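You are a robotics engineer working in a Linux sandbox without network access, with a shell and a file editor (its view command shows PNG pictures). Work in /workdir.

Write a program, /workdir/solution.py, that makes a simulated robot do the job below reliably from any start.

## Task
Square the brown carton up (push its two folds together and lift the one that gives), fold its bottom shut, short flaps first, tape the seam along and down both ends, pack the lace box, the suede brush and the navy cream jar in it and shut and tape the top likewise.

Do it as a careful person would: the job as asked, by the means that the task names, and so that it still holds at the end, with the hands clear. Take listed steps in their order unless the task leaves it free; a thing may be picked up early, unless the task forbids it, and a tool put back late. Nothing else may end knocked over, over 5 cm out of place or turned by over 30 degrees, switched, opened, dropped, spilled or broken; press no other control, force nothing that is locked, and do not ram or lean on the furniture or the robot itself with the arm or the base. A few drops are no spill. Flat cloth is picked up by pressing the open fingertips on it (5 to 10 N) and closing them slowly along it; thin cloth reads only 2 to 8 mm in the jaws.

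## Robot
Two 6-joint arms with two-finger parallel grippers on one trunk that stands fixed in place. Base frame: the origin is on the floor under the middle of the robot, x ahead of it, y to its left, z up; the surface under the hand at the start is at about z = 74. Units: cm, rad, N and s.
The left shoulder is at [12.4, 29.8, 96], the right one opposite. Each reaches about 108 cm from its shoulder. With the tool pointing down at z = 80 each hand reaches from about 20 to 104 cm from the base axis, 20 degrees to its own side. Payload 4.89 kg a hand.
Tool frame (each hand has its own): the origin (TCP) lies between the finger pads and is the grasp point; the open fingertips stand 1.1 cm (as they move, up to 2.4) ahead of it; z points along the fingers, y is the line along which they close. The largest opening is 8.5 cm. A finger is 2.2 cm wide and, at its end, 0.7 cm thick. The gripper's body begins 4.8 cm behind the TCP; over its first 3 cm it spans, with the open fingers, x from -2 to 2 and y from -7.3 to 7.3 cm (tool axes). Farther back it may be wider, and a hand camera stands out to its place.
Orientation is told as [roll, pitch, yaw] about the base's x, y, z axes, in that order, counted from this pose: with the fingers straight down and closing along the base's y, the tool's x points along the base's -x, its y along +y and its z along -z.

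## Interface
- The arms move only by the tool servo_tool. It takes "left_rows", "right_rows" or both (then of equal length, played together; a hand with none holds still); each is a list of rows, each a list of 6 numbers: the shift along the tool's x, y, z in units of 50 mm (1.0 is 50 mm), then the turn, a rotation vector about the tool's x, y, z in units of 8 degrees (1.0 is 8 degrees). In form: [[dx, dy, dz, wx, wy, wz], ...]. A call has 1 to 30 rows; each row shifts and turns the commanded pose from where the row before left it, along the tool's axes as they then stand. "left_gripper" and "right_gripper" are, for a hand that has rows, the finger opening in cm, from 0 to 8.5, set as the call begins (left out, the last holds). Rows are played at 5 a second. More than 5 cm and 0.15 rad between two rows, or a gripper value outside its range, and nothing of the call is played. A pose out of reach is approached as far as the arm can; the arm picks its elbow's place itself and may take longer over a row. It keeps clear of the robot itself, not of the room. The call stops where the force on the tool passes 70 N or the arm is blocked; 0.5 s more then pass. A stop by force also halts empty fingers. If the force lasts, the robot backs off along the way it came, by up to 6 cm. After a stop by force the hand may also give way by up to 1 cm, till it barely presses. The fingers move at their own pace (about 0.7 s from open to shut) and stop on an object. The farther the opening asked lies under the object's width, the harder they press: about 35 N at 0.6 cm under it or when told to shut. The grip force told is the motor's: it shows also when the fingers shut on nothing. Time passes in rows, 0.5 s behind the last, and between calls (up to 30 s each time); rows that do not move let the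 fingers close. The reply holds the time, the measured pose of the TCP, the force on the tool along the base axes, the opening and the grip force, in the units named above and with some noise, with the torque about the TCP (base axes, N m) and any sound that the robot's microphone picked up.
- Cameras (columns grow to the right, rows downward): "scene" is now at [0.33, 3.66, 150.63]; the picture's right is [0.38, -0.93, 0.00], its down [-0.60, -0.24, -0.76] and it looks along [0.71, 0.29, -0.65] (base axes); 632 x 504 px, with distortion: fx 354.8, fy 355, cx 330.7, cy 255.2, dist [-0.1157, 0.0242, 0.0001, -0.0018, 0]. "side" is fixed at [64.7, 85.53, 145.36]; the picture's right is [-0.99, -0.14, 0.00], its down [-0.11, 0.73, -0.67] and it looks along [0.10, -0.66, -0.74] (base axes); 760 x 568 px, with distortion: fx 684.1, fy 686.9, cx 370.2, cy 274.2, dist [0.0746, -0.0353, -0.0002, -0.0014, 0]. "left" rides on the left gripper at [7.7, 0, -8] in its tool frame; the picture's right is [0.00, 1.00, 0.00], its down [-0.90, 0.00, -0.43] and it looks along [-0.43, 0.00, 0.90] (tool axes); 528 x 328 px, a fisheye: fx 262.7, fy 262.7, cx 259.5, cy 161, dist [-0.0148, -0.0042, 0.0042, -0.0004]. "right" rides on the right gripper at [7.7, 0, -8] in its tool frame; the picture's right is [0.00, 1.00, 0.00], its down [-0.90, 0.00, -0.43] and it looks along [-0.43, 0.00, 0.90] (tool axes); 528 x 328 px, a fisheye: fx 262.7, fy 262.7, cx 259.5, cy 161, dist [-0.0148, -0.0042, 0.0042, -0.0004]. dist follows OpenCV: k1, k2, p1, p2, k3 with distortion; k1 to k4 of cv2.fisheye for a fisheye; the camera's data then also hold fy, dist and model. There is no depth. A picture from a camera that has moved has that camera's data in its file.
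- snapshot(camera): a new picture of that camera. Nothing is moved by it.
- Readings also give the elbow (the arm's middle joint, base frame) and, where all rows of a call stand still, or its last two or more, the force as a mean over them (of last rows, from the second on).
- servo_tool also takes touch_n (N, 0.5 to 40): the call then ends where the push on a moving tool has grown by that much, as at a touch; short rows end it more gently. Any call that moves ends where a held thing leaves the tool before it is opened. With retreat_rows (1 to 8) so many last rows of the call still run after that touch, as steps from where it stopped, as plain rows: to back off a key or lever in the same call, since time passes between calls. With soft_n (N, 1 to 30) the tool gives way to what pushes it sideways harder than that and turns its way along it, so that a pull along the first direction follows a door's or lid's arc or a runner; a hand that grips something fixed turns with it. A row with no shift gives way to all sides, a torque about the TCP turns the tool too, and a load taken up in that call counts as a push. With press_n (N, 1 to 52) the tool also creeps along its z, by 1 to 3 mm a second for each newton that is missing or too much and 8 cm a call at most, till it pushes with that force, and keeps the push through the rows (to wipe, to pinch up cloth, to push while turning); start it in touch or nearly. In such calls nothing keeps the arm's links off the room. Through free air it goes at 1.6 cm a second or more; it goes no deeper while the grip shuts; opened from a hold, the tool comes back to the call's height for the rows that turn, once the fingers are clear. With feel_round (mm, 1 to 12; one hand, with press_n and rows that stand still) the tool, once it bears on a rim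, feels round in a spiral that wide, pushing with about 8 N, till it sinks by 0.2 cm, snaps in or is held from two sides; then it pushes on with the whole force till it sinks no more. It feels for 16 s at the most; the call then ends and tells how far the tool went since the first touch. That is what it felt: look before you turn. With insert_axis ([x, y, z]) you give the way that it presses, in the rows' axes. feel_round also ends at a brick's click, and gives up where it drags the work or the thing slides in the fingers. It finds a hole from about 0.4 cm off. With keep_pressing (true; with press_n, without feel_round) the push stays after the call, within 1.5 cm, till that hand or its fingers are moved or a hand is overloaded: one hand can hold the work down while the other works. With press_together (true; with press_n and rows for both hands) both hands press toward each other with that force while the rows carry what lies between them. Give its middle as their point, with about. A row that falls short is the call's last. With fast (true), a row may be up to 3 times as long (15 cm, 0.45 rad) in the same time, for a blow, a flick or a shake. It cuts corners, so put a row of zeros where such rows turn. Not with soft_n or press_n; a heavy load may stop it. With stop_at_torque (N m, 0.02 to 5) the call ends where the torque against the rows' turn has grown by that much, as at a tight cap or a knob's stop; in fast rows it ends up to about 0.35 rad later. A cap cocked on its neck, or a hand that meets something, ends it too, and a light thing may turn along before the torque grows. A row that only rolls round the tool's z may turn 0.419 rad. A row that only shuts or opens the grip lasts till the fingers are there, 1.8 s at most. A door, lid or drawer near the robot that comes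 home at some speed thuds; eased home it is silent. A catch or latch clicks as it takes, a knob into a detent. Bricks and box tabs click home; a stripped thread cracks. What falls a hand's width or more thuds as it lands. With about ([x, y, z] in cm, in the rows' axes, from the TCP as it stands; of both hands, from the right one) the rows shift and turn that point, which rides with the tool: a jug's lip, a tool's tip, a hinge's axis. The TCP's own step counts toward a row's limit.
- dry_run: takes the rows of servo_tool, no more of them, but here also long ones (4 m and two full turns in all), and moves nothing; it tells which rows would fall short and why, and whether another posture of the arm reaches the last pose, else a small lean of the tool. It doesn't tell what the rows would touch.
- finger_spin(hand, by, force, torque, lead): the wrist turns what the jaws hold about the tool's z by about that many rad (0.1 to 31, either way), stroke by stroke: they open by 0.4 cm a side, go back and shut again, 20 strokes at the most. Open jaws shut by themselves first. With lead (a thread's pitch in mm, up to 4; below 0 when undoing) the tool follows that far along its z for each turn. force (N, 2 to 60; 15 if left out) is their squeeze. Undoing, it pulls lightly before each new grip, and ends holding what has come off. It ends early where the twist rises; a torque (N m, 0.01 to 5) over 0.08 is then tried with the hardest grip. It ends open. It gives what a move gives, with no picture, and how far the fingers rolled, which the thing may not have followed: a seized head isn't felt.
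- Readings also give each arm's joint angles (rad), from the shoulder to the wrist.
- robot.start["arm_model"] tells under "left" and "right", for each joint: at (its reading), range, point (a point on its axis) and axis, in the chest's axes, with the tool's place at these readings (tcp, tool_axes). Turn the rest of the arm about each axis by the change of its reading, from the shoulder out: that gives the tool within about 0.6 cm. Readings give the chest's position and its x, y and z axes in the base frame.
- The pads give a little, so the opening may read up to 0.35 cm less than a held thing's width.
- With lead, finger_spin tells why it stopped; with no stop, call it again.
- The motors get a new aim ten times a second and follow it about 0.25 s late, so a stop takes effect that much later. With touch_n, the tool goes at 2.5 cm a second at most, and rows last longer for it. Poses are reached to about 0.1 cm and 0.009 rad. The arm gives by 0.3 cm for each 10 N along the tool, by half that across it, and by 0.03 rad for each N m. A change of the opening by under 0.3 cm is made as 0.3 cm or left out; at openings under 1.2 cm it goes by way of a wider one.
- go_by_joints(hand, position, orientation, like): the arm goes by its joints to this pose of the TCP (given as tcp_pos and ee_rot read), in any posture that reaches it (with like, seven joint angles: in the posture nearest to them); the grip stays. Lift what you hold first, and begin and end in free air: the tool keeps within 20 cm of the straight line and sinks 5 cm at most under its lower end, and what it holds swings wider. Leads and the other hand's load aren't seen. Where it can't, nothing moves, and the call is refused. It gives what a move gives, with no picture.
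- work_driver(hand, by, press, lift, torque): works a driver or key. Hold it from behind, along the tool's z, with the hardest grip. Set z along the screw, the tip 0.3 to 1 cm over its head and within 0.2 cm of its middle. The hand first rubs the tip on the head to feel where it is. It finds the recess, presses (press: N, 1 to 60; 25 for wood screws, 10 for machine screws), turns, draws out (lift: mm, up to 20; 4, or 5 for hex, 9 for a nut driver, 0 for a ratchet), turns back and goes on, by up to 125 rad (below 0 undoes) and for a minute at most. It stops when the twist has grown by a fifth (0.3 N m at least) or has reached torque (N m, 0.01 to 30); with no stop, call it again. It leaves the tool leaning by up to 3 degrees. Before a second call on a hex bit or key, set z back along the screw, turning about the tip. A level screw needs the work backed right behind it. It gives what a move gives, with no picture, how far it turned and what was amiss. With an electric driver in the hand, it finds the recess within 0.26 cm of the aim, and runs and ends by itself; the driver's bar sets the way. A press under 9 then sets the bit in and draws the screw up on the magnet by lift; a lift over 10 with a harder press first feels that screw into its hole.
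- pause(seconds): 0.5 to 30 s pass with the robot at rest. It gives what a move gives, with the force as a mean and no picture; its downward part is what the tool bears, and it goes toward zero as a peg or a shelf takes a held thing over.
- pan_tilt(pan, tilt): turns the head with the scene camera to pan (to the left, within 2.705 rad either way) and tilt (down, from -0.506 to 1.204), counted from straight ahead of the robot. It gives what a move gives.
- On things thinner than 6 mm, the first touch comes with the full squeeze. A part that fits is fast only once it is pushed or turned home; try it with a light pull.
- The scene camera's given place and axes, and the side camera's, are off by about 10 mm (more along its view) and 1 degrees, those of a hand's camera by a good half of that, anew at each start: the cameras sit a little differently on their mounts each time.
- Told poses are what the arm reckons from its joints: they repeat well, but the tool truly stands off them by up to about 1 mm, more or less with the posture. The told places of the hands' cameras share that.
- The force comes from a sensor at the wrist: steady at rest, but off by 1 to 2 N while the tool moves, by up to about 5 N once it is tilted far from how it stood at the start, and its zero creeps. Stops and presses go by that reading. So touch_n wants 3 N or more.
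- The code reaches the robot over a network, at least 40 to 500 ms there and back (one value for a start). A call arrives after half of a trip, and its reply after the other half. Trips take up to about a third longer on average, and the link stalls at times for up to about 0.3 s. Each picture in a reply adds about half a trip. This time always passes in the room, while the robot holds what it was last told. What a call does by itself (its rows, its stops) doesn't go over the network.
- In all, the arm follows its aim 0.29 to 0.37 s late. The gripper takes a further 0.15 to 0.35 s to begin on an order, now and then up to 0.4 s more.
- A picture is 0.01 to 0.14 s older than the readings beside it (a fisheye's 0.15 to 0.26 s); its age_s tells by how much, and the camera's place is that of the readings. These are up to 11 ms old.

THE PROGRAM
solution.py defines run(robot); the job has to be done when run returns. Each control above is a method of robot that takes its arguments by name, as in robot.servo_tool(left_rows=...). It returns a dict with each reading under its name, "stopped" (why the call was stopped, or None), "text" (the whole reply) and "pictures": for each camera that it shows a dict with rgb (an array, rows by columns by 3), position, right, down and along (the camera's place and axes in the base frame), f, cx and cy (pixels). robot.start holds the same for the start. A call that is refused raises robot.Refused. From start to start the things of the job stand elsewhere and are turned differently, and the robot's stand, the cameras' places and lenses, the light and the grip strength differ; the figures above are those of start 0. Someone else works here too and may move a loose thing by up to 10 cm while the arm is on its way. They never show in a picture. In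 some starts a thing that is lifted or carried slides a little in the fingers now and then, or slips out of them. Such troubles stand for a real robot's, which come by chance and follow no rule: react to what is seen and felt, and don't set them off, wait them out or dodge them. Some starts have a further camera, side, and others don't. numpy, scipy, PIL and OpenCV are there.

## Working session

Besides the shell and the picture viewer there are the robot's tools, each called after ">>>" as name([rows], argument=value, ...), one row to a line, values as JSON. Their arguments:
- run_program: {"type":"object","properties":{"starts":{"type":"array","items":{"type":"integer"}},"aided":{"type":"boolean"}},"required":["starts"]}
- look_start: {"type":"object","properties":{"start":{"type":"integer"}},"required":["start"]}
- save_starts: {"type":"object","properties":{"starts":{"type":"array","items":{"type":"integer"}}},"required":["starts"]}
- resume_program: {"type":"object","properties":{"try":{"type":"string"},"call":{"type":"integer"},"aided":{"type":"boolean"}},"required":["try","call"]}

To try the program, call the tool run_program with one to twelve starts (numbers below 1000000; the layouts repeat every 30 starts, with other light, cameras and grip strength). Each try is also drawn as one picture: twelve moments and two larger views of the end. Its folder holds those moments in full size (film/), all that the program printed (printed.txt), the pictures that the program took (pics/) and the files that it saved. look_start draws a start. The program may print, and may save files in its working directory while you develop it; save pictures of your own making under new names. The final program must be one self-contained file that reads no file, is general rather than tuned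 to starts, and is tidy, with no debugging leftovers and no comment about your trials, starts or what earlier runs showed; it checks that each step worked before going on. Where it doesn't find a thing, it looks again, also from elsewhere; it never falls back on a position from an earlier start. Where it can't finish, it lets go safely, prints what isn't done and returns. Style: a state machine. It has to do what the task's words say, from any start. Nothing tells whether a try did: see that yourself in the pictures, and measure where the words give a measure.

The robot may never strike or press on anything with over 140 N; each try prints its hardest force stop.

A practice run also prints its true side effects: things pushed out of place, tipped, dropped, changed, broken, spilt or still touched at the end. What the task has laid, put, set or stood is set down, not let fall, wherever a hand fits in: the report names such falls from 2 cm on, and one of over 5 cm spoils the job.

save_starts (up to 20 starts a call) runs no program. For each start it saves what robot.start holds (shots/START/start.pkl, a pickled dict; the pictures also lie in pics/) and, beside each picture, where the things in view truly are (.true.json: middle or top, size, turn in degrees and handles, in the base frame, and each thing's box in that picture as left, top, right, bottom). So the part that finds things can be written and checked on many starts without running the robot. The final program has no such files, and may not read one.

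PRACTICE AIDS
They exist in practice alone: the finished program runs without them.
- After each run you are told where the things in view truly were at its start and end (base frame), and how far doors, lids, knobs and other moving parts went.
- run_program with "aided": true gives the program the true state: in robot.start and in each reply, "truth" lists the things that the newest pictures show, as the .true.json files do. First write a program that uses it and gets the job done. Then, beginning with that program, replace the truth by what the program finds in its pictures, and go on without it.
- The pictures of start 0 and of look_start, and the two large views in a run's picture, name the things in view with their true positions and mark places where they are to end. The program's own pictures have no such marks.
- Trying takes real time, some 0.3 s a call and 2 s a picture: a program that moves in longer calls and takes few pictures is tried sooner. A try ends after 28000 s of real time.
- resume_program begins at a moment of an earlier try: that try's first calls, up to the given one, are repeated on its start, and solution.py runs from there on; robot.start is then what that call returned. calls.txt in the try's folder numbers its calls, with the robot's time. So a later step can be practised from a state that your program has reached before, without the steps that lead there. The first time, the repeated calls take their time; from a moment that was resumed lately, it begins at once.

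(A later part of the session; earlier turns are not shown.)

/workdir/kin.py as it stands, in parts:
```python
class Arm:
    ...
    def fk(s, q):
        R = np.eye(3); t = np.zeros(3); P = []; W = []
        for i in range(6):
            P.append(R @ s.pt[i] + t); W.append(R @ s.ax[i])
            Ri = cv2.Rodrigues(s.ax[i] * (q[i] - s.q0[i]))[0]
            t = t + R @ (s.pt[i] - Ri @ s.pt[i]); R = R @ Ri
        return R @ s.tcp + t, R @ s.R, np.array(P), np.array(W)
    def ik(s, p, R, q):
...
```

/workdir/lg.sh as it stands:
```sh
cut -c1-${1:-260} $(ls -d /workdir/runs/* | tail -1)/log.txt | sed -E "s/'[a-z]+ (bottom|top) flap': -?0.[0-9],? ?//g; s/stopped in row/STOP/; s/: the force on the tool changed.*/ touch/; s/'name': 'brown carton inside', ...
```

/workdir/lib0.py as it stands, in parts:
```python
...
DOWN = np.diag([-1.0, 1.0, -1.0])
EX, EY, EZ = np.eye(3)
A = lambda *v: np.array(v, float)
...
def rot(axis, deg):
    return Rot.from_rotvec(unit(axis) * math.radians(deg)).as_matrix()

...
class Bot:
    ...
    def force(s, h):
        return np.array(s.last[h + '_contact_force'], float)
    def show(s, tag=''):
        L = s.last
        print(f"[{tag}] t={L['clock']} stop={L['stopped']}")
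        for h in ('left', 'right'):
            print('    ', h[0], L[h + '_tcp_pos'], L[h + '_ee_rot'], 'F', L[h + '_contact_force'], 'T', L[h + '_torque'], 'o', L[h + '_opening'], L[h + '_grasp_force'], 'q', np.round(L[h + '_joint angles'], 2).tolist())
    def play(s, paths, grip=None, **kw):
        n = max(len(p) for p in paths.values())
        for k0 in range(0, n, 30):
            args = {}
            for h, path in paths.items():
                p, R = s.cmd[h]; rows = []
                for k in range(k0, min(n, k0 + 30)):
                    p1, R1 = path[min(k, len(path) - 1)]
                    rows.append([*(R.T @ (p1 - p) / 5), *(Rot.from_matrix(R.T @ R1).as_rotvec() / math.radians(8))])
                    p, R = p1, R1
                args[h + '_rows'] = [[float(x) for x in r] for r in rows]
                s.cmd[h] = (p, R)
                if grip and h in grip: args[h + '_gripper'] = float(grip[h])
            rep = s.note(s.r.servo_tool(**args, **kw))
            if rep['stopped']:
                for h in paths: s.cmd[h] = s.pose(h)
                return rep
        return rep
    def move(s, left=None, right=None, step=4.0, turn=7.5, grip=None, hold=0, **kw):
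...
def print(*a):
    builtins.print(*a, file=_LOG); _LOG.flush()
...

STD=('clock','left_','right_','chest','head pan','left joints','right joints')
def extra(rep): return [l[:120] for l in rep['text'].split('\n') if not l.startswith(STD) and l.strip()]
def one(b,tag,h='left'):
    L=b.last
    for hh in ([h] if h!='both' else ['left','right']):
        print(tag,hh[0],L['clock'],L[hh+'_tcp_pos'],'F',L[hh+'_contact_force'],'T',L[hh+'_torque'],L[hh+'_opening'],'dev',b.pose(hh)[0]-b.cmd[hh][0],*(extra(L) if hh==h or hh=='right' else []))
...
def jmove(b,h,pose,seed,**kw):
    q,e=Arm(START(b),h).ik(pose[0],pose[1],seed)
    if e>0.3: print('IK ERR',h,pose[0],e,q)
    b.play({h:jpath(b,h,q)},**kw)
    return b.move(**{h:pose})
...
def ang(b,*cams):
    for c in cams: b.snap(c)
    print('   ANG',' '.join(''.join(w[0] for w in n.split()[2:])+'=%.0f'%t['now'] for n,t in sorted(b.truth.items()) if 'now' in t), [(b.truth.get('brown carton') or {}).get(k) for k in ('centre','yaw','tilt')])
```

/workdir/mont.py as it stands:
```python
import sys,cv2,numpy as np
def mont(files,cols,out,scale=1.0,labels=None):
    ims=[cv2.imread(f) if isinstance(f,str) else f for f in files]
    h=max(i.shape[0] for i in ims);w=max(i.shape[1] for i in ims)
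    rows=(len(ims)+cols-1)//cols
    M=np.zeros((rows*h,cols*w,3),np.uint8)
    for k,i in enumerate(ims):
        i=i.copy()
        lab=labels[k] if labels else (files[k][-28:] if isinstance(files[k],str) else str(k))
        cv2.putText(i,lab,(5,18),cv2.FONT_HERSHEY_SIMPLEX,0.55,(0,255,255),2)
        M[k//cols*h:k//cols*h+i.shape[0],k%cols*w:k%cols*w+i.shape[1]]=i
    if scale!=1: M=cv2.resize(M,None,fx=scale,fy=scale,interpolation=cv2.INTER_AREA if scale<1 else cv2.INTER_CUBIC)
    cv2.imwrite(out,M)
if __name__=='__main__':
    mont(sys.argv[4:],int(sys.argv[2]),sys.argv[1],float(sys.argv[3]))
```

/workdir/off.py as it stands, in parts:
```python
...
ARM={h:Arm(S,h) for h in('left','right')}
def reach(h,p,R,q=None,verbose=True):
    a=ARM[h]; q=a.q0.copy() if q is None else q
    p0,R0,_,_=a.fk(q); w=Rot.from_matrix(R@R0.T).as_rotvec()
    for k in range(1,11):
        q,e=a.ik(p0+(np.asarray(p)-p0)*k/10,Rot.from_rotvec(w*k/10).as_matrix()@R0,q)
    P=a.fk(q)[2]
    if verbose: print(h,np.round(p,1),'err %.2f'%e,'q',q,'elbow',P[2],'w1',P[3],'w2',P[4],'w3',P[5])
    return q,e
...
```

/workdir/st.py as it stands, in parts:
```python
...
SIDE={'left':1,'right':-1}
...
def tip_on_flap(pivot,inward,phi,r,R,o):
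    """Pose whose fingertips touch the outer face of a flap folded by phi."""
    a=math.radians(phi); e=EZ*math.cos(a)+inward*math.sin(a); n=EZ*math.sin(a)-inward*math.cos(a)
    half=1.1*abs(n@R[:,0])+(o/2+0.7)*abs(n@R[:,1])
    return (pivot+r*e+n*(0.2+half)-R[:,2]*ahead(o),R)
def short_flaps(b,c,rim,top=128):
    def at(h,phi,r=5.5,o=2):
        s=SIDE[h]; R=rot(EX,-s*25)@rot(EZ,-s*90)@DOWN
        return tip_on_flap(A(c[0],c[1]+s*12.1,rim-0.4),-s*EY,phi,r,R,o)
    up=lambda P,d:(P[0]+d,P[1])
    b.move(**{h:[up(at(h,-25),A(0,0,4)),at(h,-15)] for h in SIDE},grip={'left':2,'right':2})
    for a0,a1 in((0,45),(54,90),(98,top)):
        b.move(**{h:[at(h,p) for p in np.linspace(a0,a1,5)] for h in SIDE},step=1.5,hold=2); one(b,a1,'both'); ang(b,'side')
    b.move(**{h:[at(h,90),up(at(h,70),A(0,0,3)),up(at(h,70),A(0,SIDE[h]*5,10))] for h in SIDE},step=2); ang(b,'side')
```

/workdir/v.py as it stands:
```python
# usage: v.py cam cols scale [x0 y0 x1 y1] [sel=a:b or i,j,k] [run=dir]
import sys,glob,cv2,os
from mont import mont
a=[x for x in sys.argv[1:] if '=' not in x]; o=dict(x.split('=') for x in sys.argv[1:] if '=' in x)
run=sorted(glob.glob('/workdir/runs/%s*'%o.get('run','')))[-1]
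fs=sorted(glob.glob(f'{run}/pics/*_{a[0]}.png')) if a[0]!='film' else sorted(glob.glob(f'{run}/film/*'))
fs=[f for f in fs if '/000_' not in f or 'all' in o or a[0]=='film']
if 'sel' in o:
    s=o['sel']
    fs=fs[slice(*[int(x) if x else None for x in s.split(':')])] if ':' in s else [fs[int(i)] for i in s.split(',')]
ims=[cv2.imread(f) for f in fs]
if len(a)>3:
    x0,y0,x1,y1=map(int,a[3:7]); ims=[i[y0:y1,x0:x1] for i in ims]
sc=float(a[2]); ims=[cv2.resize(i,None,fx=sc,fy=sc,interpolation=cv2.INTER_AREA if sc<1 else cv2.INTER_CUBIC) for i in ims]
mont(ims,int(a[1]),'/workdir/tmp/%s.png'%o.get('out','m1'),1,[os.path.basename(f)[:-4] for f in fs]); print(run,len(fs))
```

>>> resume_program(try="012_start3", call=33, aided=true)

```text
start 3: the program ran to its end; ended at 107 s after 20 calls; force stops 1, the hardest at 73 N; side effects: carton front bottom is still touched; picture: runs/013_start3/film.png
truly, at the start (base frame, cm): brown carton middle [82.3, 36.0, 74.2], turned -90.0 degrees; lace box middle [94.8, -1.2, 75.4], turned 107.0 degrees; brown carton inside top [77.9, 36.0, 82.8], turned -90.0 degrees; suede brush middle [83.3, 1.3, 76.0], turned -2.0 degrees; navy cream jar middle [70.8, -0.4, 76.1], turned 89.0 degrees; brown carton left bottom flap middle [73.3, 39.5, 74.9], turned to 0.0 degrees (shut 90.0, open 0.0); brown carton front bottom flap middle [72.9, 36.0, 74.2], turned to 0.0 degrees (shut 90.0, open 0.0); brown carton left wall middle [82.3, 39.5, 74.9], turned to 2.0 degrees (shut 90.0, open 0.0); brown carton back bottom flap middle [72.9, 19.0, 75.2], turned to 0.0 degrees (shut 90.0, open 0.0); brown carton right bottom flap middle [73.3, 15.5, 74.5], turned to -0.0 degrees (shut 90.0, open 0.0); red tape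 gun middle [87.2, 57.4, 76.9], turned 10.0 degrees; brown carton left top flap middle [91.3, 39.5, 74.9], turned to 0.0 degrees (shut 90.0, open 0.0); brown carton back wall middle [82.3, 19.0, 75.2], turned to 178.0 degrees (shut 90.0, open 0.0)
truly, at the end (base frame, cm): brown carton middle [65.9, 27.7, 87.6], turned -89.0 degrees; lace box middle [94.8, -1.2, 75.4], turned 107.0 degrees; suede brush middle [83.3, 1.3, 76.0], turned -2.0 degrees; navy cream jar middle [70.8, -0.4, 76.1], turned 89.0 degrees; brown carton left bottom flap middle [74.3, 35.7, 94.0], turned to 68.3 degrees (shut 90.0, open 0.0); brown carton right bottom flap middle [74.7, 19.4, 93.9], turned to 69.1 degrees (shut 90.0, open 0.0); brown carton front bottom flap middle [65.8, 27.7, 97.0], turned to 0.4 degrees (shut 90.0, open 0.0); brown carton back bottom flap middle [83.1, 27.4, 97.1], turned to 0.7 degrees (shut 90.0, open 0.0); brown carton left wall middle [74.4, 39.8, 87.7], turned to 88.1 degrees (shut 90.0, open 0.0); brown carton right wall middle [74.7, 15.4, 87.7], turned to 88.1 degrees (shut 90.0, open 0.0); brown carton back wall middle [83.2, 27.4, 87.7], turned to 91.9 degrees (shut 90.0, open 0.0); brown carton left top flap middle [74.5, 39.8, 78.7], turned to 0.0 degrees (shut 90.0, open 0.0); brown carton right top flap middle [74.8, 15.4, 78.7], turned to -0.0 degrees (shut 90.0, open 0.0); brown carton back top flap middle [83.3, 27.4, 78.4], turned to 0.1 degrees (shut 90.0, open 0.0); brown carton front top flap middle [66.0, 27.7, 78.3], turned to 1.1 degrees (shut 90.0, open 0.0); red tape gun middle [83.9, 57.3, 76.9], turned 14.0 degrees
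truly, parts that move: brown carton left bottom flap turns from 90 (shut) to 0 (open) degrees: 0 at the start, 0 to 124.5 on the way, 68.3 at the end; brown carton front bottom flap turns from 90 (shut) to 0 (open) degrees: 0 at the start, 0 to 0.4 on the way, 0.4 at the end; brown carton left wall turns from 90 (shut) to 0 (open) degrees: 2 at the start, 2 to 135 on the way, 88.1 at the end; brown carton back bottom flap turns from 90 (shut) to 0 (open) degrees: 0 at the start, 0 to 0.8 on the way, 0.7 at the end; brown carton right bottom flap turns from 90 (shut) to 0 (open) degrees: -0 at the start, -0.4 to 125.3 on the way, 69.1 at the end; brown carton left top flap turns from 90 (shut) to 0 (open) degrees: 0 at the start, 0 to 0 on the way, 0 at the end; brown carton back wall turns from 90 (shut) to 0 (open) degrees: 178 at the start, 45 to 178 on the way, 91.9 at the end; brown carton front top flap turns from 90 (shut) to 0 (open) degrees: 0 at the start, 0 to 1.4 on the way, 1.1 at the end
```

```bash
cd /workdir; sh lg.sh 170; python3 v.py side 4 0.5
```

```text
45 l 77.8 [74.57, 37.45, 98.85] F [-1.0, 5.7, -0.2] T [-0.17, -0.03, -0.03] 1.94 dev [-0.03  0.23  0.11]
45 r 77.8 [74.57, 17.84, 98.85] F [0.6, -6.0, 0.2] T [0.24, 0.05, 0.01] 2.05 dev [-0.03 -0.14  0.11] stops so far: 1, the hardest at 73 N
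   ANG bbf=1 btf=-0 bw=91 fbf=0 ftf=1 lbf=44 ltf=0 lw=89 rbf=44 rtf=-0 rw=89 [[65.9, 27.7, 87.6], -89.0, 90]
90 l 81.0 [74.58, 35.37, 95.39] F [-0.2, 3.9, 2.8] T [-0.14, -0.05, 0.0] 1.94 dev [-0.02  0.17  0.28]
90 r 81.0 [74.6, 19.88, 95.34] F [0.9, -4.1, 3.7] T [0.18, 0.08, 0.05] 2.05 dev [ 0.   -0.12  0.23] stops so far: 1, the hardest at 73 N
   ANG bbf=1 btf=0 bw=91 fbf=0 ftf=1 lbf=86 ltf=0 lw=89 rbf=87 rtf=-0 rw=89 [[66.0, 27.7, 87.6], -89.0, 90]
128 l 84.2 [74.59, 35.69, 92.2] F [-0.7, 0.6, 1.9] T [-0.18, -0.06, 0.02] 1.94 dev [-0.01  0.05  0.21]
128 r 84.2 [74.54, 19.59, 92.25] F [-0.1, -1.1, 3.2] T [0.27, 0.08, 0.01] 2.05 dev [-0.06  0.03  0.26] stops so far: 1, the hardest at 73 N
   ANG bbf=1 btf=0 bw=91 fbf=0 ftf=1 lbf=124 ltf=0 lw=89 rbf=125 rtf=-0 rw=89 [[66.0, 27.7, 87.6], -89.0, 90]
   ANG bbf=1 btf=0 bw=91 fbf=0 ftf=1 lbf=68 ltf=0 lw=89 rbf=69 rtf=-0 rw=89 [[66.0, 27.7, 87.6], -89.0, 90]
pre l 90.9 [84.77, 36.35, 107.45] F [-0.7, 1.0, -1.7] T [-0.17, -0.03, 0.05] 0.0 dev [-1.79  0.96  6.55]
pre r 90.9 [61.44, 19.81, 107.31] F [-2.3, -0.4, 0.4] T [0.11, -0.16, -0.15] 0.0 dev [-0.62  0.09  6.7 ] left hand out of reach, approached as far as the arm can: row 4 (
45 l 93.8 [78.19, 36.14, 106.28] F [-0.4, 1.1, -1.1] T [-0.15, 0.01, 0.04] 0.0 dev [-1.72  0.75  6.22]
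45 r 93.8 [68.14, 19.77, 106.35] F [-3.0, -0.7, 0.3] T [0.12, -0.25, -0.16] 0.0 dev [-0.64  0.05  6.65] stops so far: 1, the hardest at 73 N
   ANG bbf=1 btf=0 bw=91 fbf=0 ftf=1 lbf=68 ltf=0 lw=89 rbf=69 rtf=-0 rw=89 [[66.0, 27.7, 87.6], -89.0, 90]
85 l 96.9 [75.98, 36.04, 102.25] F [-1.0, 1.0, -1.2] T [-0.15, -0.08, 0.09] 0.0 dev [-1.53  0.65  6.12]
85 r 96.9 [70.5, 19.79, 102.74] F [-3.1, -0.7, 0.6] T [0.11, -0.24, -0.16] 0.0 dev [-0.59  0.07  6.67] stops so far: 1, the hardest at 73 N
   ANG bbf=1 btf=0 bw=91 fbf=0 ftf=1 lbf=68 ltf=0 lw=89 rbf=69 rtf=-0 rw=89 [[66.0, 27.7, 87.6], -89.0, 90]
92 l 100.1 [75.88, 36.03, 101.49] F [-0.7, 1.4, -1.4] T [-0.2, -0.03, 0.06] 0.0 dev [-1.52  0.64  6.07]
92 r 100.1 [70.64, 19.74, 102.08] F [-3.0, -0.5, 0.6] T [0.09, -0.24, -0.16] 0.0 dev [-0.59  0.02  6.72] stops so far: 1, the hardest at 73 N
   ANG bbf=1 btf=0 bw=91 fbf=0 ftf=1 lbf=68 ltf=0 lw=89 rbf=69 rtf=-0 rw=89 [[66.0, 27.7, 87.6], -89.0, 90]
100 l 103.2 [75.9, 36.01, 100.71] F [-0.8, 1.0, -0.9] T [-0.12, -0.05, 0.06] 0.0 dev [-1.47  0.62  6.12]
100 r 103.2 [70.75, 19.75, 101.18] F [-2.9, -0.7, 0.6] T [0.12, -0.22, -0.13] 0.0 dev [-0.54  0.03  6.67] stops so far: 1, the hardest at 73 N
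   ANG bbf=1 btf=0 bw=91 fbf=0 ftf=1 lbf=68 ltf=0 lw=89 rbf=69 rtf=-0 rw=89 [[66.0, 27.7, 87.6], -89.0, 90]
110 l 106.5 [76.07, 35.95, 99.66] F [-0.9, 1.0, -1.4] T [-0.17, -0.06, 0.06] 0.0 dev [-1.42  0.56  6.12]
110 r 106.5 [70.58, 19.72, 101.08] F [-2.3, 0.5, 16.9] T [-0.14, 0.53, -0.18] 0.0 dev [-0.62 -0.    7.65] stops so far: 1, the hardest at 73 N
   ANG bbf=1 btf=0 bw=92 fbf=0 ftf=1 lbf=68 ltf=0 lw=88 rbf=69 rtf=-0 rw=88 [[65.9, 27.7, 87.6], -89.0, 90]
/workdir/runs/013_start3 9
```

```bash
cd /workdir; grep -n "out of reach" runs/013*/printed.txt runs/013*/calls.txt | head -3; python3 - <<'E'
s=open('lib0.py').read()
s=s.replace("""            if rep['stopped']:
                for h in paths""","""            if rep['stopped'] or 'as far as the arm can' in rep['text']:
                if not rep['stopped']: print('SHORT',[l for l in rep['text'].split('\\n') if 'as far' in l])
                for h in paths""")
s=s.replace("STD=('clock',","STD=('stops so far','clock',")
open('lib0.py','w').write(s)
E
cat >> st.py <<'E'

def aim(az,el,cam_up=True):
    """Tool pointing at azimuth az, el below the horizon, fingers side by side level."""
    return rot(EZ,az)@rot(EY,el-90)@rot(EZ,180 if cam_up else 0)@DOWN
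E
cat > /tmp/t.py <<'E'
exec(open('/workdir/off.py').read()); exec(open('/workdir/st.py').read())
import builtins; print=builtins.print
for x in (74.6,79.5):
  for el in (25,35):
    for seed in ((1.0,.8,1.,1.5,1.57,0),(1.0,.8,1.,3,1.57,3),(1.0,.8,1.,3,1.57,-3),(1.0,.8,1.,0,-1.57,0)):
      for cu in (True,False):
        R=aim(30,el,cu); q,e=ARM['right'].ik(A(x+1.5,31,93.8)-R[:,2]*2.4,R,seed)
        P=ARM['right'].fk(q)[2]
        if e<0.1: print(x,el,cu,'q',q,'w1',P[3],'w2',P[4],'w3',P[5])
print(ARM['right'].lim.T, ARM['right'].q0, ARM['left'].lim.T)
for x in (74.6,79.5):
  for ro in (30,45):
    reach('left',A(x+11,37,102),rot(EX,-ro)@DOWN)
E
python3 /tmp/t.py
```

```text
74.6 25 False q [0.72 1.12 0.94 3.19 1.75 0.08] w1 [60.36  6.57 96.01] w2 [51.99 16.12 96.01] w3 [ 63.06  23.48 100.82]
74.6 25 False q [0.72 1.12 0.94 3.19 1.75 0.08] w1 [60.36  6.57 96.01] w2 [51.99 16.12 96.01] w3 [ 63.06  23.48 100.82]
74.6 25 False q [0.72 1.12 0.94 3.19 1.75 0.08] w1 [60.35  6.56 96.01] w2 [51.98 16.11 96.01] w3 [ 63.05  23.47 100.83]
74.6 35 True q [ 0.71  1.08  0.89  2.92  1.73 -3.03] w1 [ 61.15   6.7  100.91] w2 [ 52.84  16.3  100.91] w3 [ 64.32  24.19 103.32]
74.6 35 False q [0.71 1.08 0.89 2.92 1.73 0.11] w1 [ 61.16   6.71 100.92] w2 [ 52.84  16.31 100.92] w3 [ 64.32  24.2  103.33]
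74.6 35 False q [0.71 1.08 0.89 2.92 1.73 0.11] w1 [ 61.16   6.71 100.92] w2 [ 52.84  16.31 100.92] w3 [ 64.32  24.2  103.33]
74.6 35 True q [ 0.71  1.08  0.89  2.92  1.73 -3.03] w1 [ 61.15   6.7  100.91] w2 [ 52.84  16.3  100.91] w3 [ 64.32  24.19 103.32]
74.6 35 False q [0.71 1.08 0.89 2.92 1.73 0.11] w1 [ 61.16   6.71 100.92] w2 [ 52.84  16.31 100.92] w3 [ 64.32  24.2  103.33]
79.5 25 False q [0.68 1.21 0.74 3.09 1.71 0.07] w1 [64.78  6.39 96.  ] w2 [56.8  16.27 96.  ] w3 [ 67.96  23.48 100.82]
79.5 25 False q [0.68 1.21 0.74 3.09 1.71 0.07] w1 [64.78  6.39 96.  ] w2 [56.8  16.27 96.  ] w3 [ 67.96  23.48 100.82]
79.5 25 False q [0.68 1.21 0.75 3.09 1.71 0.07] w1 [64.77  6.38 96.  ] w2 [56.79 16.26 96.  ] w3 [ 67.95  23.47 100.83]
79.5 35 True q [ 0.68  1.18  0.68  2.82  1.69 -3.05] w1 [ 65.55   6.57 100.89] w2 [ 57.61  16.49 100.89] w3 [ 69.21  24.19 103.32]
79.5 35 False q [0.68 1.18 0.68 2.82 1.69 0.09] w1 [ 65.55   6.58 100.9 ] w2 [ 57.61  16.5  100.9 ] w3 [ 69.22  24.2  103.33]
79.5 35 False q [0.68 1.18 0.68 2.82 1.69 0.09] w1 [ 65.56   6.58 100.9 ] w2 [ 57.62  16.5  100.9 ] w3 [ 69.22  24.2  103.33]
79.5 35 True q [ 0.68  1.18  0.68  2.82  1.69 -3.05] w1 [ 65.55   6.57 100.89] w2 [ 57.61  16.48 100.89] w3 [ 69.21  24.19 103.32]
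79.5 35 False q [0.68 1.18 0.68 2.82 1.69 0.09] w1 [ 65.55   6.58 100.9 ] w2 [ 57.61  16.49 100.9 ] w3 [ 69.22  24.2  103.33]
[[-2.97 -1.66  0.03 -1.15 -2.97 -3.05]
 [ 2.97  1.95  2.86  4.76  2.97  3.05]] [0.42 0.28 1.42 1.7  1.57 0.43] [[-2.97 -1.66  0.03 -1.15 -2.97 -3.05]
 [ 2.97  1.95  2.86  4.76  2.97  3.05]]
left [ 85.6  37.  102. ] err 0.00 q [-0.26  0.77  0.85  1.48  1.07 -0.29] elbow [ 34.93  48.89 126.37] w1 [ 72.8   58.85 124.41] w2 [ 76.03  46.58 124.41] w3 [ 85.6  44.1 114.3]
left [ 85.6  37.  102. ] err 0.00 q [-0.32  0.81  0.84  1.35  0.83 -0.44] elbow [ 35.45  50.96 125.31] w1 [ 72.57  63.18 122.1 ] w2 [ 76.53  51.12 122.1 ] w3 [ 85.6   47.04 112.04]
left [ 90.5  37.  102. ] err 0.02 q [-0.24  0.96  0.51  1.33  1.06 -0.28] elbow [ 39.95  49.68 120.41] w1 [ 77.82  59.04 124.32] w2 [ 80.87  46.71 124.32] w3 [ 90.49  44.09 114.29]
left [ 90.5  37.  102. ] err 0.02 q [-0.3   0.99  0.51  1.22  0.83 -0.41] elbow [ 40.2   51.85 119.25] w1 [ 77.57  63.4  121.94] w2 [ 81.32  51.27 121.94] w3 [ 90.49  47.03 112.04]
```

```bash
cd /workdir; cat >> st.py <<'E'
def up(P,*d): return (P[0]+A(*d),P[1])
def rod(point,R,corner=0):
    """Closed fingertips' edge (corner -1, 0, 1 along the tool's x) at point."""
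    return (np.asarray(point)-R@A(1.1*corner,0,2.4),R)
HOLD=aim(30,33)@rot(EZ,10)
def long_flaps(b,c,rim):
    RL_=rot(EX,-35)@DOWN
    def at(phi):
        return dict(left=tip_on_flap(A(c[0]+8.7,c[1]+8.5,rim),-EX,phi,6.5,RL_,0),right=tip_on_flap(A(c[0]-8.7,c[1]+1,rim),EX,phi,6.5,HOLD,0))
    b.move(left=up(b.cmd['left'],-3,10,0),right=up(b.cmd['right'],-15,-8,0),grip={'left':0,'right':0})
    jmove(b,'right',up(at(-20)['right'],-3,-3,2),A(.7,1.1,.9,2.9,1.7,-2.9))
    b.move(left=[up(at(-15)['left'],0,12,2),at(-15)['left']],right=at(-15)['right']); b.show('pre')
    for a0,a1 in((0,45),(54,85),(88,92)):
        b.move(**{h:[at(p)[h] for p in np.linspace(a0,a1,5)] for h in SIDE},step=1.5,hold=2); one(b,a1,'both'); ang(b,'side')
    b.move(right=[rod(A(c[0]-1,c[1]+2,rim+0.8),HOLD,-1),rod(A(c[0]+1.8,c[1]+3.5,rim+0.8),HOLD,-1)],step=1.5,hold=2); one(b,'over','both')
    for dz in (0.2,-0.2,-0.6):
        b.move(right=rod(A(c[0]+1.8,c[1]+3.5,rim+dz),HOLD,-1),step=1,hold=3); one(b,dz,'both'); ang(b,'side')
    b.move(left=[up(b.cmd['left'],0,3,4),up(b.cmd['left'],-5,15,12)]); one(b,'gone','both'); ang(b,'side','scene')
E
cat > e5.py <<'E'
def run(robot):
    b = Bot(robot)
    c=A(74.6,27.6); rim=92.7
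    long_flaps(b,c,rim)
E
cat > /tmp/t.py <<'E'
exec(open('/workdir/off.py').read()); exec(open('/workdir/st.py').read())
import builtins; print=builtins.print
for ro in (-10,10):
  for p in (A(60,22,101),A(76,31,94)):
    print(ro,ARM['right'].ik(*rod(p,aim(30,33)@rot(EZ,ro)),(.7,1.1,.9,2.9,1.7,-2.9)))
E
python3 /tmp/t.py; sed -n 1,12p runs/013*/calls.txt; tail -21 runs/013*/calls.txt | head -12
cat lib0.py kin.py cam.py st.py e5.py > solution.py
```

```text
-10 (array([ 0.78,  0.62,  1.59,  3.19,  1.78, -3.05]), np.float64(3.660218079203536))
-10 (array([ 0.72,  1.08,  0.91,  2.98,  1.73, -3.05]), np.float64(4.684700988235825))
10 (array([ 0.78,  0.62,  1.59,  3.19,  1.78, -2.83]), np.float64(4.580520694568257e-05))
10 (array([ 0.72,  1.08,  0.91,  2.98,  1.73, -2.86]), np.float64(0.0011768054491950704))
1 3.3 s servo_tool
2 5.4 s servo_tool
3 8.9 s servo_tool
4 10.6 s servo_tool
5 11.0 s snapshot
6 15.5 s servo_tool
7 18.1 s servo_tool
8 20.2 s servo_tool
9 22.5 s servo_tool
10 22.9 s snapshot
11 25.4 s servo_tool
12 25.9 s snapshot
33 72.7 s snapshot
34 75.0 s servo_tool
35 77.8 s servo_tool
36 78.3 s snapshot
37 81.0 s servo_tool
38 81.5 s snapshot
39 84.2 s servo_tool
40 84.7 s snapshot
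41 88.2 s servo_tool
42 88.5 s snapshot
43 90.9 s servo_tool
44 93.8 s servo_tool
```

>>> resume_program(try="013_start3", call=42, aided=true)

```text
start 3: the program ran to its end; ended at 125 s after 20 calls; force stops 6, the hardest at 91 N; side effects: carton front bottom is still touched; picture: runs/014_start3/film.png
truly, at the start (base frame, cm): brown carton middle [82.3, 36.0, 74.2], turned -90.0 degrees; lace box middle [94.8, -1.2, 75.4], turned 107.0 degrees; brown carton inside top [77.9, 36.0, 82.8], turned -90.0 degrees; suede brush middle [83.3, 1.3, 76.0], turned -2.0 degrees; navy cream jar middle [70.8, -0.4, 76.1], turned 89.0 degrees; brown carton left bottom flap middle [73.3, 39.5, 74.9], turned to 0.0 degrees (shut 90.0, open 0.0); brown carton front bottom flap middle [72.9, 36.0, 74.2], turned to 0.0 degrees (shut 90.0, open 0.0); brown carton left wall middle [82.3, 39.5, 74.9], turned to 2.0 degrees (shut 90.0, open 0.0); brown carton back bottom flap middle [72.9, 19.0, 75.2], turned to 0.0 degrees (shut 90.0, open 0.0); brown carton right bottom flap middle [73.3, 15.5, 74.5], turned to -0.0 degrees (shut 90.0, open 0.0); red tape gun middle [87.2, 57.4, 76.9], turned 10.0 degrees; brown carton left top flap middle [91.3, 39.5, 74.9], turned to 0.0 degrees (shut 90.0, open 0.0); brown carton back wall middle [82.3, 19.0, 75.2], turned to 178.0 degrees (shut 90.0, open 0.0)
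truly, at the end (base frame, cm): brown carton middle [81.5, 31.6, 87.5], turned -31.0 degrees; lace box middle [94.8, -1.2, 75.4], turned 107.0 degrees; brown carton inside top [85.3, 37.8, 94.0], turned -31.0 degrees; suede brush middle [83.3, 1.3, 76.0], turned -2.0 degrees; navy cream jar middle [70.8, -0.4, 76.1], turned 89.0 degrees; brown carton front bottom flap middle [80.4, 29.7, 96.6], turned to 1.3 degrees (shut 90.0, open 0.0); brown carton left bottom flap middle [78.2, 41.4, 95.7], turned to 68.4 degrees (shut 90.0, open 0.0); brown carton left wall middle [75.7, 44.9, 89.7], turned to 88.0 degrees (shut 90.0, open 0.0); brown carton right bottom flap middle [92.4, 33.2, 95.7], turned to 69.4 degrees (shut 90.0, open 0.0); brown carton front top flap middle [82.2, 32.7, 78.3], turned to -13.5 degrees (shut 90.0, open 0.0); brown carton back bottom flap middle [89.4, 43.6, 100.9], turned to 1.3 degrees (shut 90.0, open 0.0); brown carton left top flap middle [76.8, 46.9, 81.0], turned to -0.6 degrees (shut 90.0, open 0.0); brown carton back wall middle [90.7, 45.7, 91.8], turned to 92.0 degrees (shut 90.0, open 0.0); brown carton right wall middle [96.6, 32.4, 89.6], turned to 88.0 degrees (shut 90.0, open 0.0); brown carton right top flap middle [97.6, 34.4, 80.9], turned to 1.5 degrees (shut 90.0, open 0.0); brown carton back top flap middle [91.9, 47.8, 82.7], turned to -1.0 degrees (shut 90.0, open 0.0)
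truly, parts that move: brown carton left bottom flap turns from 90 (shut) to 0 (open) degrees: 0 at the start, 0 to 124.5 on the way, 68.4 at the end; brown carton front bottom flap turns from 90 (shut) to 0 (open) degrees: 0 at the start, 0 to 7 on the way, 1.3 at the end; brown carton left wall turns from 90 (shut) to 0 (open) degrees: 2 at the start, 2 to 89.9 on the way, 88 at the end; brown carton back bottom flap turns from 90 (shut) to 0 (open) degrees: 0 at the start, 0 to 7.1 on the way, 1.3 at the end; brown carton right bottom flap turns from 90 (shut) to 0 (open) degrees: -0 at the start, -0.4 to 125.3 on the way, 69.4 at the end; brown carton left top flap turns from 90 (shut) to 0 (open) degrees: 0 at the start, -2.2 to 0 on the way, -0.6 at the end; brown carton back wall turns from 90 (shut) to 0 (open) degrees: 178 at the start, 90.1 to 178 on the way, 92 at the end; brown carton right wall turns from 90 (shut) to 0 (open) degrees: 89.4 at the start, 88 to 89.9 on the way, 88 at the end
```

```bash
cd /workdir; sh lg.sh 170; python3 v.py side 3 0.6 sel=-6:
```

```text
[pre] t=101.9 stop=None
     l [86.36, 37.47, 100.6] [-0.606, -0.002, 0.002] F [-0.6, 1.1, -2.0] T [-0.24, -0.05, 0.02] o 0.0 32.8 q [-0.28, 0.81, 0.0, 0.84, 1.46, 0.99, -0.34]
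     r [61.24, 27.59, 99.96] [-0.265, 0.97, -2.934] F [-5.0, -0.7, 1.1] T [0.1, -0.17, -0.31] o 0.0 30.1 q [0.81, 0.79, 0.0, 1.34, 3.11, 1.81, -2.8]
45 l 104.0 [82.77, 39.16, 101.51] F [4.3, 4.2, -1.2] T [-0.21, -0.19, 0.09] 0.0 dev [0. 0. 0.]
45 r 104.0 [65.1, 27.01, 100.43] F [-9.5, -3.9, 1.7] T [0.06, -0.16, -0.38] 0.0 dev [0. 0. 0.] STOP 7 (right hand): the force on the tool passed its limit at 91
   ANG bbf=6 btf=1 bw=90 fbf=6 ftf=-0 lbf=69 ltf=0 lw=90 rbf=69 rtf=-0 rw=90 [[66.9, 26.9, 87.7], -79.0, 90]
85 l 106.5 [82.14, 39.83, 101.54] F [3.0, 4.1, -2.1] T [-0.07, -0.24, 0.09] 0.0 dev [0. 0. 0.]
85 r 106.5 [65.21, 26.85, 100.41] F [-8.9, -4.3, 2.1] T [0.08, -0.16, -0.39] 0.0 dev [0. 0. 0.] STOP 4 (right hand): the force on the tool passed its limit at 8
   ANG bbf=6 btf=-1 bw=90 fbf=6 ftf=0 lbf=69 ltf=0 lw=90 rbf=69 rtf=-0 rw=90 [[67.2, 26.6, 87.6], -74.0, 90]
92 l 108.9 [81.8, 40.15, 101.36] F [3.3, 4.0, -2.4] T [-0.11, -0.17, 0.04] 0.0 dev [0. 0. 0.]
92 r 108.9 [65.27, 26.81, 100.24] F [-8.6, -4.3, 2.2] T [0.07, -0.13, -0.4] 0.0 dev [0. 0. 0.] STOP 4 (right hand): the force on the tool passed its limit at 86
   ANG bbf=6 btf=-2 bw=90 fbf=6 ftf=2 lbf=69 ltf=0 lw=90 rbf=69 rtf=-0 rw=90 [[67.3, 26.5, 87.6], -72.0, 90]
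over l 111.6 [82.9, 41.88, 101.67] F [2.5, 4.1, -2.3] T [-0.15, -0.17, 0.0] 0.0 dev [1.1  1.73 0.31]
over r 111.6 [67.79, 27.25, 99.55] F [-8.2, -2.9, 1.4] T [0.01, -0.12, -0.44] 0.0 dev [0. 0. 0.] STOP 5 (right hand): the force on the tool passed its limit at 
0.2 l 113.9 [83.78, 43.69, 101.78] F [3.4, 5.1, -3.3] T [-0.08, -0.17, -0.01] 0.0 dev [1.98 3.54 0.42]
0.2 r 113.9 [70.47, 27.71, 99.09] F [-9.2, -5.0, 3.7] T [0.07, -0.16, -0.37] 0.0 dev [0. 0. 0.] STOP 7 (right hand): the force on the tool passed its limit at 7
   ANG bbf=7 btf=-1 bw=90 fbf=7 ftf=-10 lbf=69 ltf=-1 lw=90 rbf=70 rtf=1 rw=90 [[73.7, 27.0, 87.6], -56.0, 89]
-0.2 l 116.9 [84.38, 45.44, 102.28] F [3.8, 6.3, -1.0] T [0.02, -0.1, 0.0] 0.0 dev [2.58 5.29 0.92]
-0.2 r 116.9 [73.11, 28.28, 97.81] F [-9.6, -5.8, 0.4] T [0.04, -0.14, -0.48] 0.0 dev [0. 0. 0.] STOP 7 (right hand): the force on the tool passed its limit at 
   ANG bbf=7 btf=-1 bw=90 fbf=7 ftf=-8 lbf=69 ltf=-1 lw=90 rbf=70 rtf=1 rw=90 [[77.1, 27.6, 87.7], -46.0, 88]
-0.6 l 120.4 [84.73, 46.65, 102.75] F [21.2, 33.2, 4.5] T [0.43, -0.42, 0.2] 0.0 dev [2.93 6.5  1.39]
-0.6 r 120.4 [74.54, 29.38, 96.02] F [-34.1, -35.6, 23.3] T [0.23, -0.51, -0.75] 0.0 dev [-0.72 -0.84  1.7 ]
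   ANG bbf=7 btf=-1 bw=90 fbf=7 ftf=-26 lbf=70 ltf=-2 lw=90 rbf=70 rtf=2 rw=90 [[79.1, 29.1, 87.1], -43.0, 84]
gone l 123.4 [77.38, 58.6, 115.09] F [-0.4, 0.7, -1.5] T [-0.12, -0.08, -0.04] 0.0 dev [0.58 3.45 1.73]
gone r 123.4 [75.23, 30.44, 94.41] F [-4.8, -0.9, 1.0] T [0.1, -0.17, -0.3] 0.0 dev [-0.03  0.22  0.09]
   ANG bbf=1 btf=-1 bw=92 fbf=1 ftf=-14 lbf=68 ltf=-1 lw=88 rbf=69 rtf=2 rw=88 [[81.5, 31.6, 87.5], -31.0, 76]
/workdir/runs/014_start3 6
```

View /workdir/tmp/m1.png

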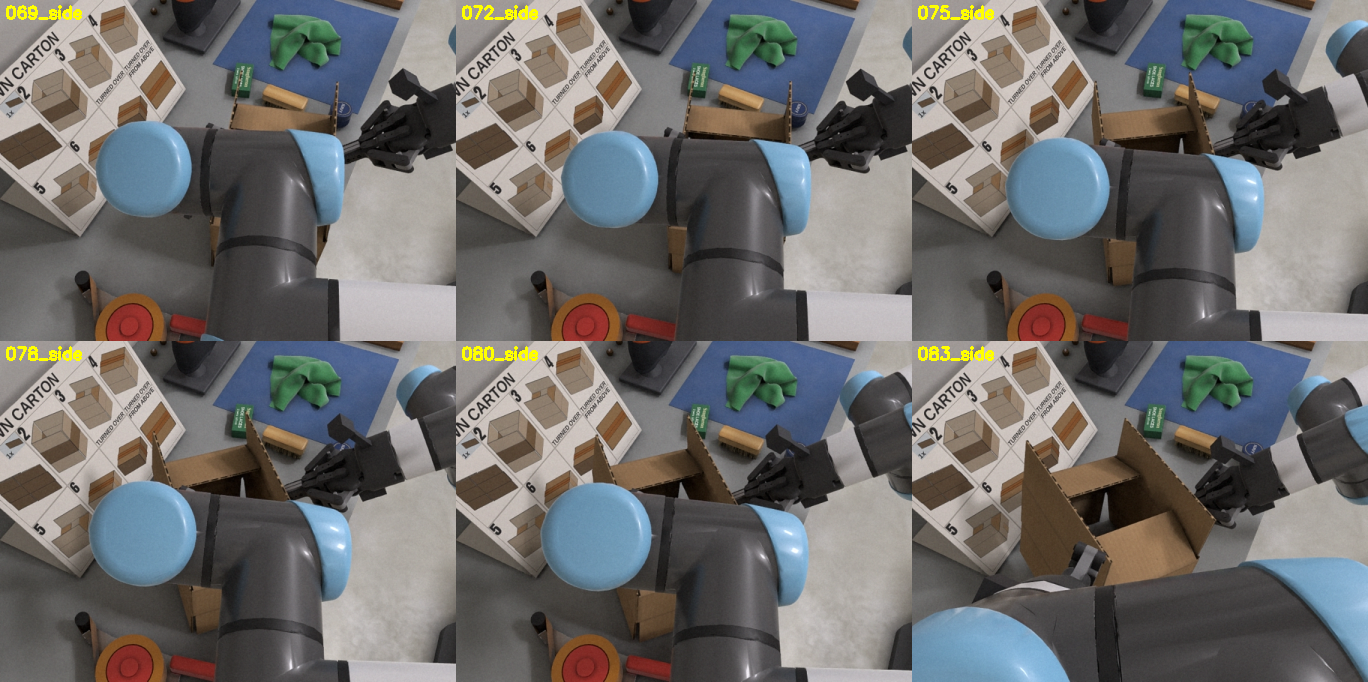

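```bash
cd /workdir; cat > e5.py <<'E'
def run(robot):
    b = Bot(robot)
    c=A(74.6,27.6); rim=92.7
    def at(h,phi,r=5.5,o=2):
        s=SIDE[h]; R=rot(EX,-s*np.interp(phi,[100,140,170],[25,5,-12]))@rot(EZ,-s*90)@DOWN
        return tip_on_flap(A(c[0],c[1]+s*12.1,rim-0.4),-s*EY,phi,r,R,o)
    b.move(**{h:[up(at(h,60),0,0,3),at(h,60),at(h,90),at(h,110)] for h in SIDE},step=2)
    last=110
    for top in (132,140,148,156,165):
        b.move(**{h:[at(h,p) for p in np.linspace(last,top,5)] for h in SIDE},step=1.0,hold=3); one(b,top,'both'); ang(b,'side')
        F=np.linalg.norm(b.force('left'))
        b.move(**{h:[at(h,p) for p in np.linspace(top,70,5)] for h in SIDE},step=2,hold=2); ang(b,'side'); last=70
        if F>22: break
E
cat lib0.py kin.py cam.py st.py e5.py > solution.py
```

```text
(no output)
```

>>> resume_program(try="013_start3", call=42, aided=true)

```text
start 3: the program ran to its end; ended at 125 s after 21 calls; force stops 0; side effects: carton left bottom is still touched; carton right bottom is still touched; picture: runs/015_start3/film.png
truly, at the start (base frame, cm): brown carton middle [82.3, 36.0, 74.2], turned -90.0 degrees; lace box middle [94.8, -1.2, 75.4], turned 107.0 degrees; brown carton inside top [77.9, 36.0, 82.8], turned -90.0 degrees; suede brush middle [83.3, 1.3, 76.0], turned -2.0 degrees; navy cream jar middle [70.8, -0.4, 76.1], turned 89.0 degrees; brown carton left bottom flap middle [73.3, 39.5, 74.9], turned to 0.0 degrees (shut 90.0, open 0.0); brown carton front bottom flap middle [72.9, 36.0, 74.2], turned to 0.0 degrees (shut 90.0, open 0.0); brown carton left wall middle [82.3, 39.5, 74.9], turned to 2.0 degrees (shut 90.0, open 0.0); brown carton back bottom flap middle [72.9, 19.0, 75.2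], turned to 0.0 degrees (shut 90.0, open 0.0); brown carton right bottom flap middle [73.3, 15.5, 74.5], turned to -0.0 degrees (shut 90.0, open 0.0); red tape gun middle [87.2, 57.4, 76.9], turned 10.0 degrees; brown carton left top flap middle [91.3, 39.5, 74.9], turned to 0.0 degrees (shut 90.0, open 0.0); brown carton back wall middle [82.3, 19.0, 75.2], turned to 178.0 degrees (shut 90.0, open 0.0)
truly, at the end (base frame, cm): brown carton middle [65.7, 27.7, 87.6], turned -89.0 degrees; lace box middle [94.8, -1.2, 75.4], turned 107.0 degrees; suede brush middle [83.3, 1.3, 76.0], turned -2.0 degrees; navy cream jar middle [70.8, -0.4, 76.1], turned 89.0 degrees; brown carton left bottom flap middle [74.3, 38.3, 88.3], turned to 157.3 degrees (shut 90.0, open 0.0); brown carton right bottom flap middle [74.5, 18.1, 88.8], turned to 144.3 degrees (shut 90.0, open 0.0); brown carton left wall middle [74.3, 39.9, 87.6], turned to 89.8 degrees (shut 90.0, open 0.0); brown carton right wall middle [74.5, 15.6, 87.6], turned to 89.8 degrees (shut 90.0, open 0.0); brown carton left top flap middle [74.3, 39.9, 78.7], turned to 0.0 degrees (shut 90.0, open 0.0); brown carton back wall middle [83.1, 27.8, 87.6], turned to 90.2 degrees (shut 90.0, open 0.0); brown carton right top flap middle [74.5, 15.6, 78.7], turned to -0.0 degrees (shut 90.0, open 0.0); brown carton front bottom flap middle [65.7, 27.7, 97.0], turned to 0.4 degrees (shut 90.0, open 0.0); brown carton back bottom flap middle [83.0, 27.8, 97.0], turned to 0.7 degrees (shut 90.0, open 0.0); brown carton back top flap middle [83.0, 27.8, 78.3], turned to 0.2 degrees (shut 90.0, open 0.0); brown carton front top flap middle [65.8, 27.7, 78.3], turned to 1.2 degrees (shut 90.0, open 0.0); red tape gun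 middle [83.9, 57.3, 76.9], turned 14.0 degrees
truly, parts that move: brown carton left bottom flap turns from 90 (shut) to 0 (open) degrees: 0 at the start, 0 to 157.3 on the way, 157.3 at the end; brown carton front bottom flap turns from 90 (shut) to 0 (open) degrees: 0 at the start, 0 to 0.4 on the way, 0.4 at the end; brown carton left wall turns from 90 (shut) to 0 (open) degrees: 2 at the start, 2 to 89.8 on the way, 89.8 at the end; brown carton back bottom flap turns from 90 (shut) to 0 (open) degrees: 0 at the start, 0 to 0.7 on the way, 0.7 at the end; brown carton right bottom flap turns from 90 (shut) to 0 (open) degrees: -0 at the start, -0 to 144.3 on the way, 144.3 at the end; brown carton left top flap turns from 90 (shut) to 0 (open) degrees: 0 at the start, 0 to 0 on the way, 0 at the end; brown carton back wall turns from 90 (shut) to 0 (open) degrees: 178 at the start, 90.2 to 178 on the way, 90.2 at the end; brown carton right wall turns from 90 (shut) to 0 (open) degrees: 89.1 at the start, 89 to 89.8 on the way, 89.8 at the end
```

```bash
cd /workdir; sh lg.sh 170
```

```text
132 l 94.3 [74.6, 35.26, 91.85] F [0.1, -0.3, 3.1] T [-0.04, -0.02, 0.01] 1.94 dev [ 0.   -0.02  0.11]
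132 r 94.3 [74.58, 19.9, 91.86] F [0.9, 0.4, 3.3] T [0.11, 0.04, 0.02] 2.05 dev [-0.02 -0.02  0.12]
   ANG bbf=1 btf=0 bw=91 fbf=0 ftf=1 lbf=129 ltf=0 lw=89 rbf=131 rtf=-0 rw=89 [[66.0, 27.7, 87.6], -89.0, 90]
   ANG bbf=1 btf=0 bw=91 fbf=0 ftf=1 lbf=75 ltf=0 lw=89 rbf=76 rtf=-0 rw=89 [[66.0, 27.7, 87.6], -89.0, 90]
140 l 102.2 [74.62, 35.53, 91.22] F [-0.4, -1.1, 2.5] T [-0.05, 0.04, 0.0] 1.94 dev [0.02 0.   0.07]
140 r 102.2 [74.38, 19.63, 91.32] F [1.3, 1.7, 2.4] T [0.07, 0.06, -0.01] 2.05 dev [-0.22 -0.04  0.17]
   ANG bbf=1 btf=0 bw=91 fbf=0 ftf=1 lbf=138 ltf=0 lw=89 rbf=139 rtf=-0 rw=89 [[65.9, 27.7, 87.6], -89.0, 90]
   ANG bbf=1 btf=1 bw=91 fbf=0 ftf=1 lbf=80 ltf=0 lw=89 rbf=81 rtf=-0 rw=89 [[66.0, 27.7, 87.6], -89.0, 90]
SHORT ['right hand out of reach, approached as far as the arm can: row 9 (row 9: joint 3 at its end (1 is at the shoulder); short by 0.7 cm and 0.087 rad)']
148 l 109.2 [74.64, 35.8, 90.75] F [-0.5, -1.6, 2.3] T [0.0, 0.06, 0.03] 1.94 dev [0. 0. 0.]
148 r 109.2 [74.48, 19.64, 91.44] F [1.5, 1.3, 2.8] T [0.08, 0.11, 0.0] 2.05 dev [0. 0. 0.] right hand out of reach, approached as far as the arm can: row 9 (row 9: joint
   ANG bbf=1 btf=0 bw=91 fbf=0 ftf=1 lbf=145 ltf=0 lw=89 rbf=137 rtf=-0 rw=89 [[65.9, 27.7, 87.6], -89.0, 90]
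SHORT ['right hand out of reach, approached as far as the arm can: row 1 (row 1: joint 3 at its end (1 is at the shoulder); short by 0.7 cm and 0.087 rad)']
   ANG bbf=1 btf=0 bw=91 fbf=0 ftf=1 lbf=146 ltf=0 lw=89 rbf=139 rtf=-0 rw=89 [[65.9, 27.7, 87.6], -89.0, 90]
SHORT ['right hand out of reach, approached as far as the arm can: row 13 (row 13: joint 3 at its end (1 is at the shoulder); short by 0.4 cm and 0.052 rad)']
156 l 115.7 [74.59, 35.74, 90.85] F [-0.4, -1.3, 2.1] T [-0.03, 0.02, -0.01] 1.94 dev [0. 0. 0.]
156 r 115.7 [74.45, 19.54, 91.18] F [1.8, 2.0, 2.0] T [0.1, 0.06, 0.0] 2.02 dev [0. 0. 0.] right hand out of reach, approached as far as the arm can: row 13 (row 13: join
   ANG bbf=1 btf=0 bw=91 fbf=0 ftf=1 lbf=143 ltf=0 lw=89 rbf=141 rtf=-0 rw=89 [[65.8, 27.7, 87.6], -89.0, 90]
SHORT ['right hand out of reach, approached as far as the arm can: row 1 (row 1: joint 3 at its end (1 is at the shoulder); short by 0.5 cm and 0.07 rad)']
   ANG bbf=1 btf=0 bw=90 fbf=0 ftf=1 lbf=149 ltf=0 lw=90 rbf=144 rtf=-0 rw=90 [[65.8, 27.7, 87.6], -89.0, 90]
SHORT ['right hand out of reach, approached as far as the arm can: row 14 (row 14: joint 3 at its end (1 is at the shoulder); short by 0.7 cm and 0.105 rad)']
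165 l 122.3 [74.49, 36.16, 90.39] F [-0.4, -2.4, 1.9] T [-0.03, -0.01, 0.03] 1.94 dev [0. 0. 0.]
165 r 122.3 [74.45, 19.53, 91.18] F [1.5, 1.7, 2.8] T [0.05, 0.06, 0.0] 2.05 dev [0. 0. 0.] right hand out of reach, approached as far as the arm can: row 14 (row 14: joi
   ANG bbf=1 btf=0 bw=90 fbf=0 ftf=1 lbf=151 ltf=0 lw=90 rbf=141 rtf=-0 rw=90 [[65.7, 27.7, 87.6], -89.0, 90]
SHORT ['right hand out of reach, approached as far as the arm can: row 1 (row 1: joint 3 at its end (1 is at the shoulder); short by 0.8 cm and 0.105 rad)']
   ANG bbf=1 btf=0 bw=90 fbf=0 ftf=1 lbf=157 ltf=0 lw=90 rbf=144 rtf=-0 rw=90 [[65.7, 27.7, 87.6], -89.0, 90]
```

```bash
cd /workdir
python3 - <<'E'
s=open('/workdir/st.py').read()
a=s.index('def short_flaps'); b=s.index('def aim')
new='''def short_flaps(b,c,rim,top=158):
    def at(h,phi,o=0):
        s=SIDE[h]; pit=18 if h=='right' else 0
        R=rot(EY,-pit)@rot(EX,-s*np.interp(phi,[100,150],[25,14]))@rot(EZ,-s*90)@DOWN
        return tip_on_flap(A(c[0]+2,c[1]+s*12.1,rim-0.4),-s*EY,phi,np.interp(phi,[90,150],[5.5,4.3]),R,o)
    b.move(**{h:[up(at(h,-25),0,0,4),at(h,-15)] for h in SIDE},grip={'left':0,'right':0})
    b.move(**{h:[at(h,p) for p in np.linspace(0,top,18)] for h in SIDE},step=1.5,hold=2); one(b,top,'both'); ang(b,'side')
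    b.move(**{h:[at(h,130),at(h,100),up(at(h,80),0,0,3),up(at(h,80),0,SIDE[h]*5,11)] for h in SIDE},step=2); ang(b,'side')

'''
s=s[:a]+new+s[b:]
s=s.replace("""    for a0,a1 in((0,45),(54,85),(88,92)):
        b.move(**{h:[at(p)[h] for p in np.linspace(a0,a1,5)] for h in SIDE},step=1.5,hold=2); one(b,a1,'both'); ang(b,'side')
""","""    for a0,a1 in((0,20),(28,45),(54,85),(88,92)):
        b.move(**{h:[at(p)[h] for p in np.linspace(a0,a1,5)] for h in SIDE},step=1.5,hold=2); one(b,a1,'both'); ang(b,'side')
        if b.last['stopped']: return
""")
open('/workdir/st.py','w').write(s)
E
cat > e5.py <<'E'
def run(robot):
    b = Bot(robot)
    c=A(74.6,27.6); rim=92.7
    short_flaps(b,c,rim)
    long_flaps(b,c,rim)
E
cat lib0.py kin.py cam.py st.py e5.py > solution.py
```

```text
(no output)
```

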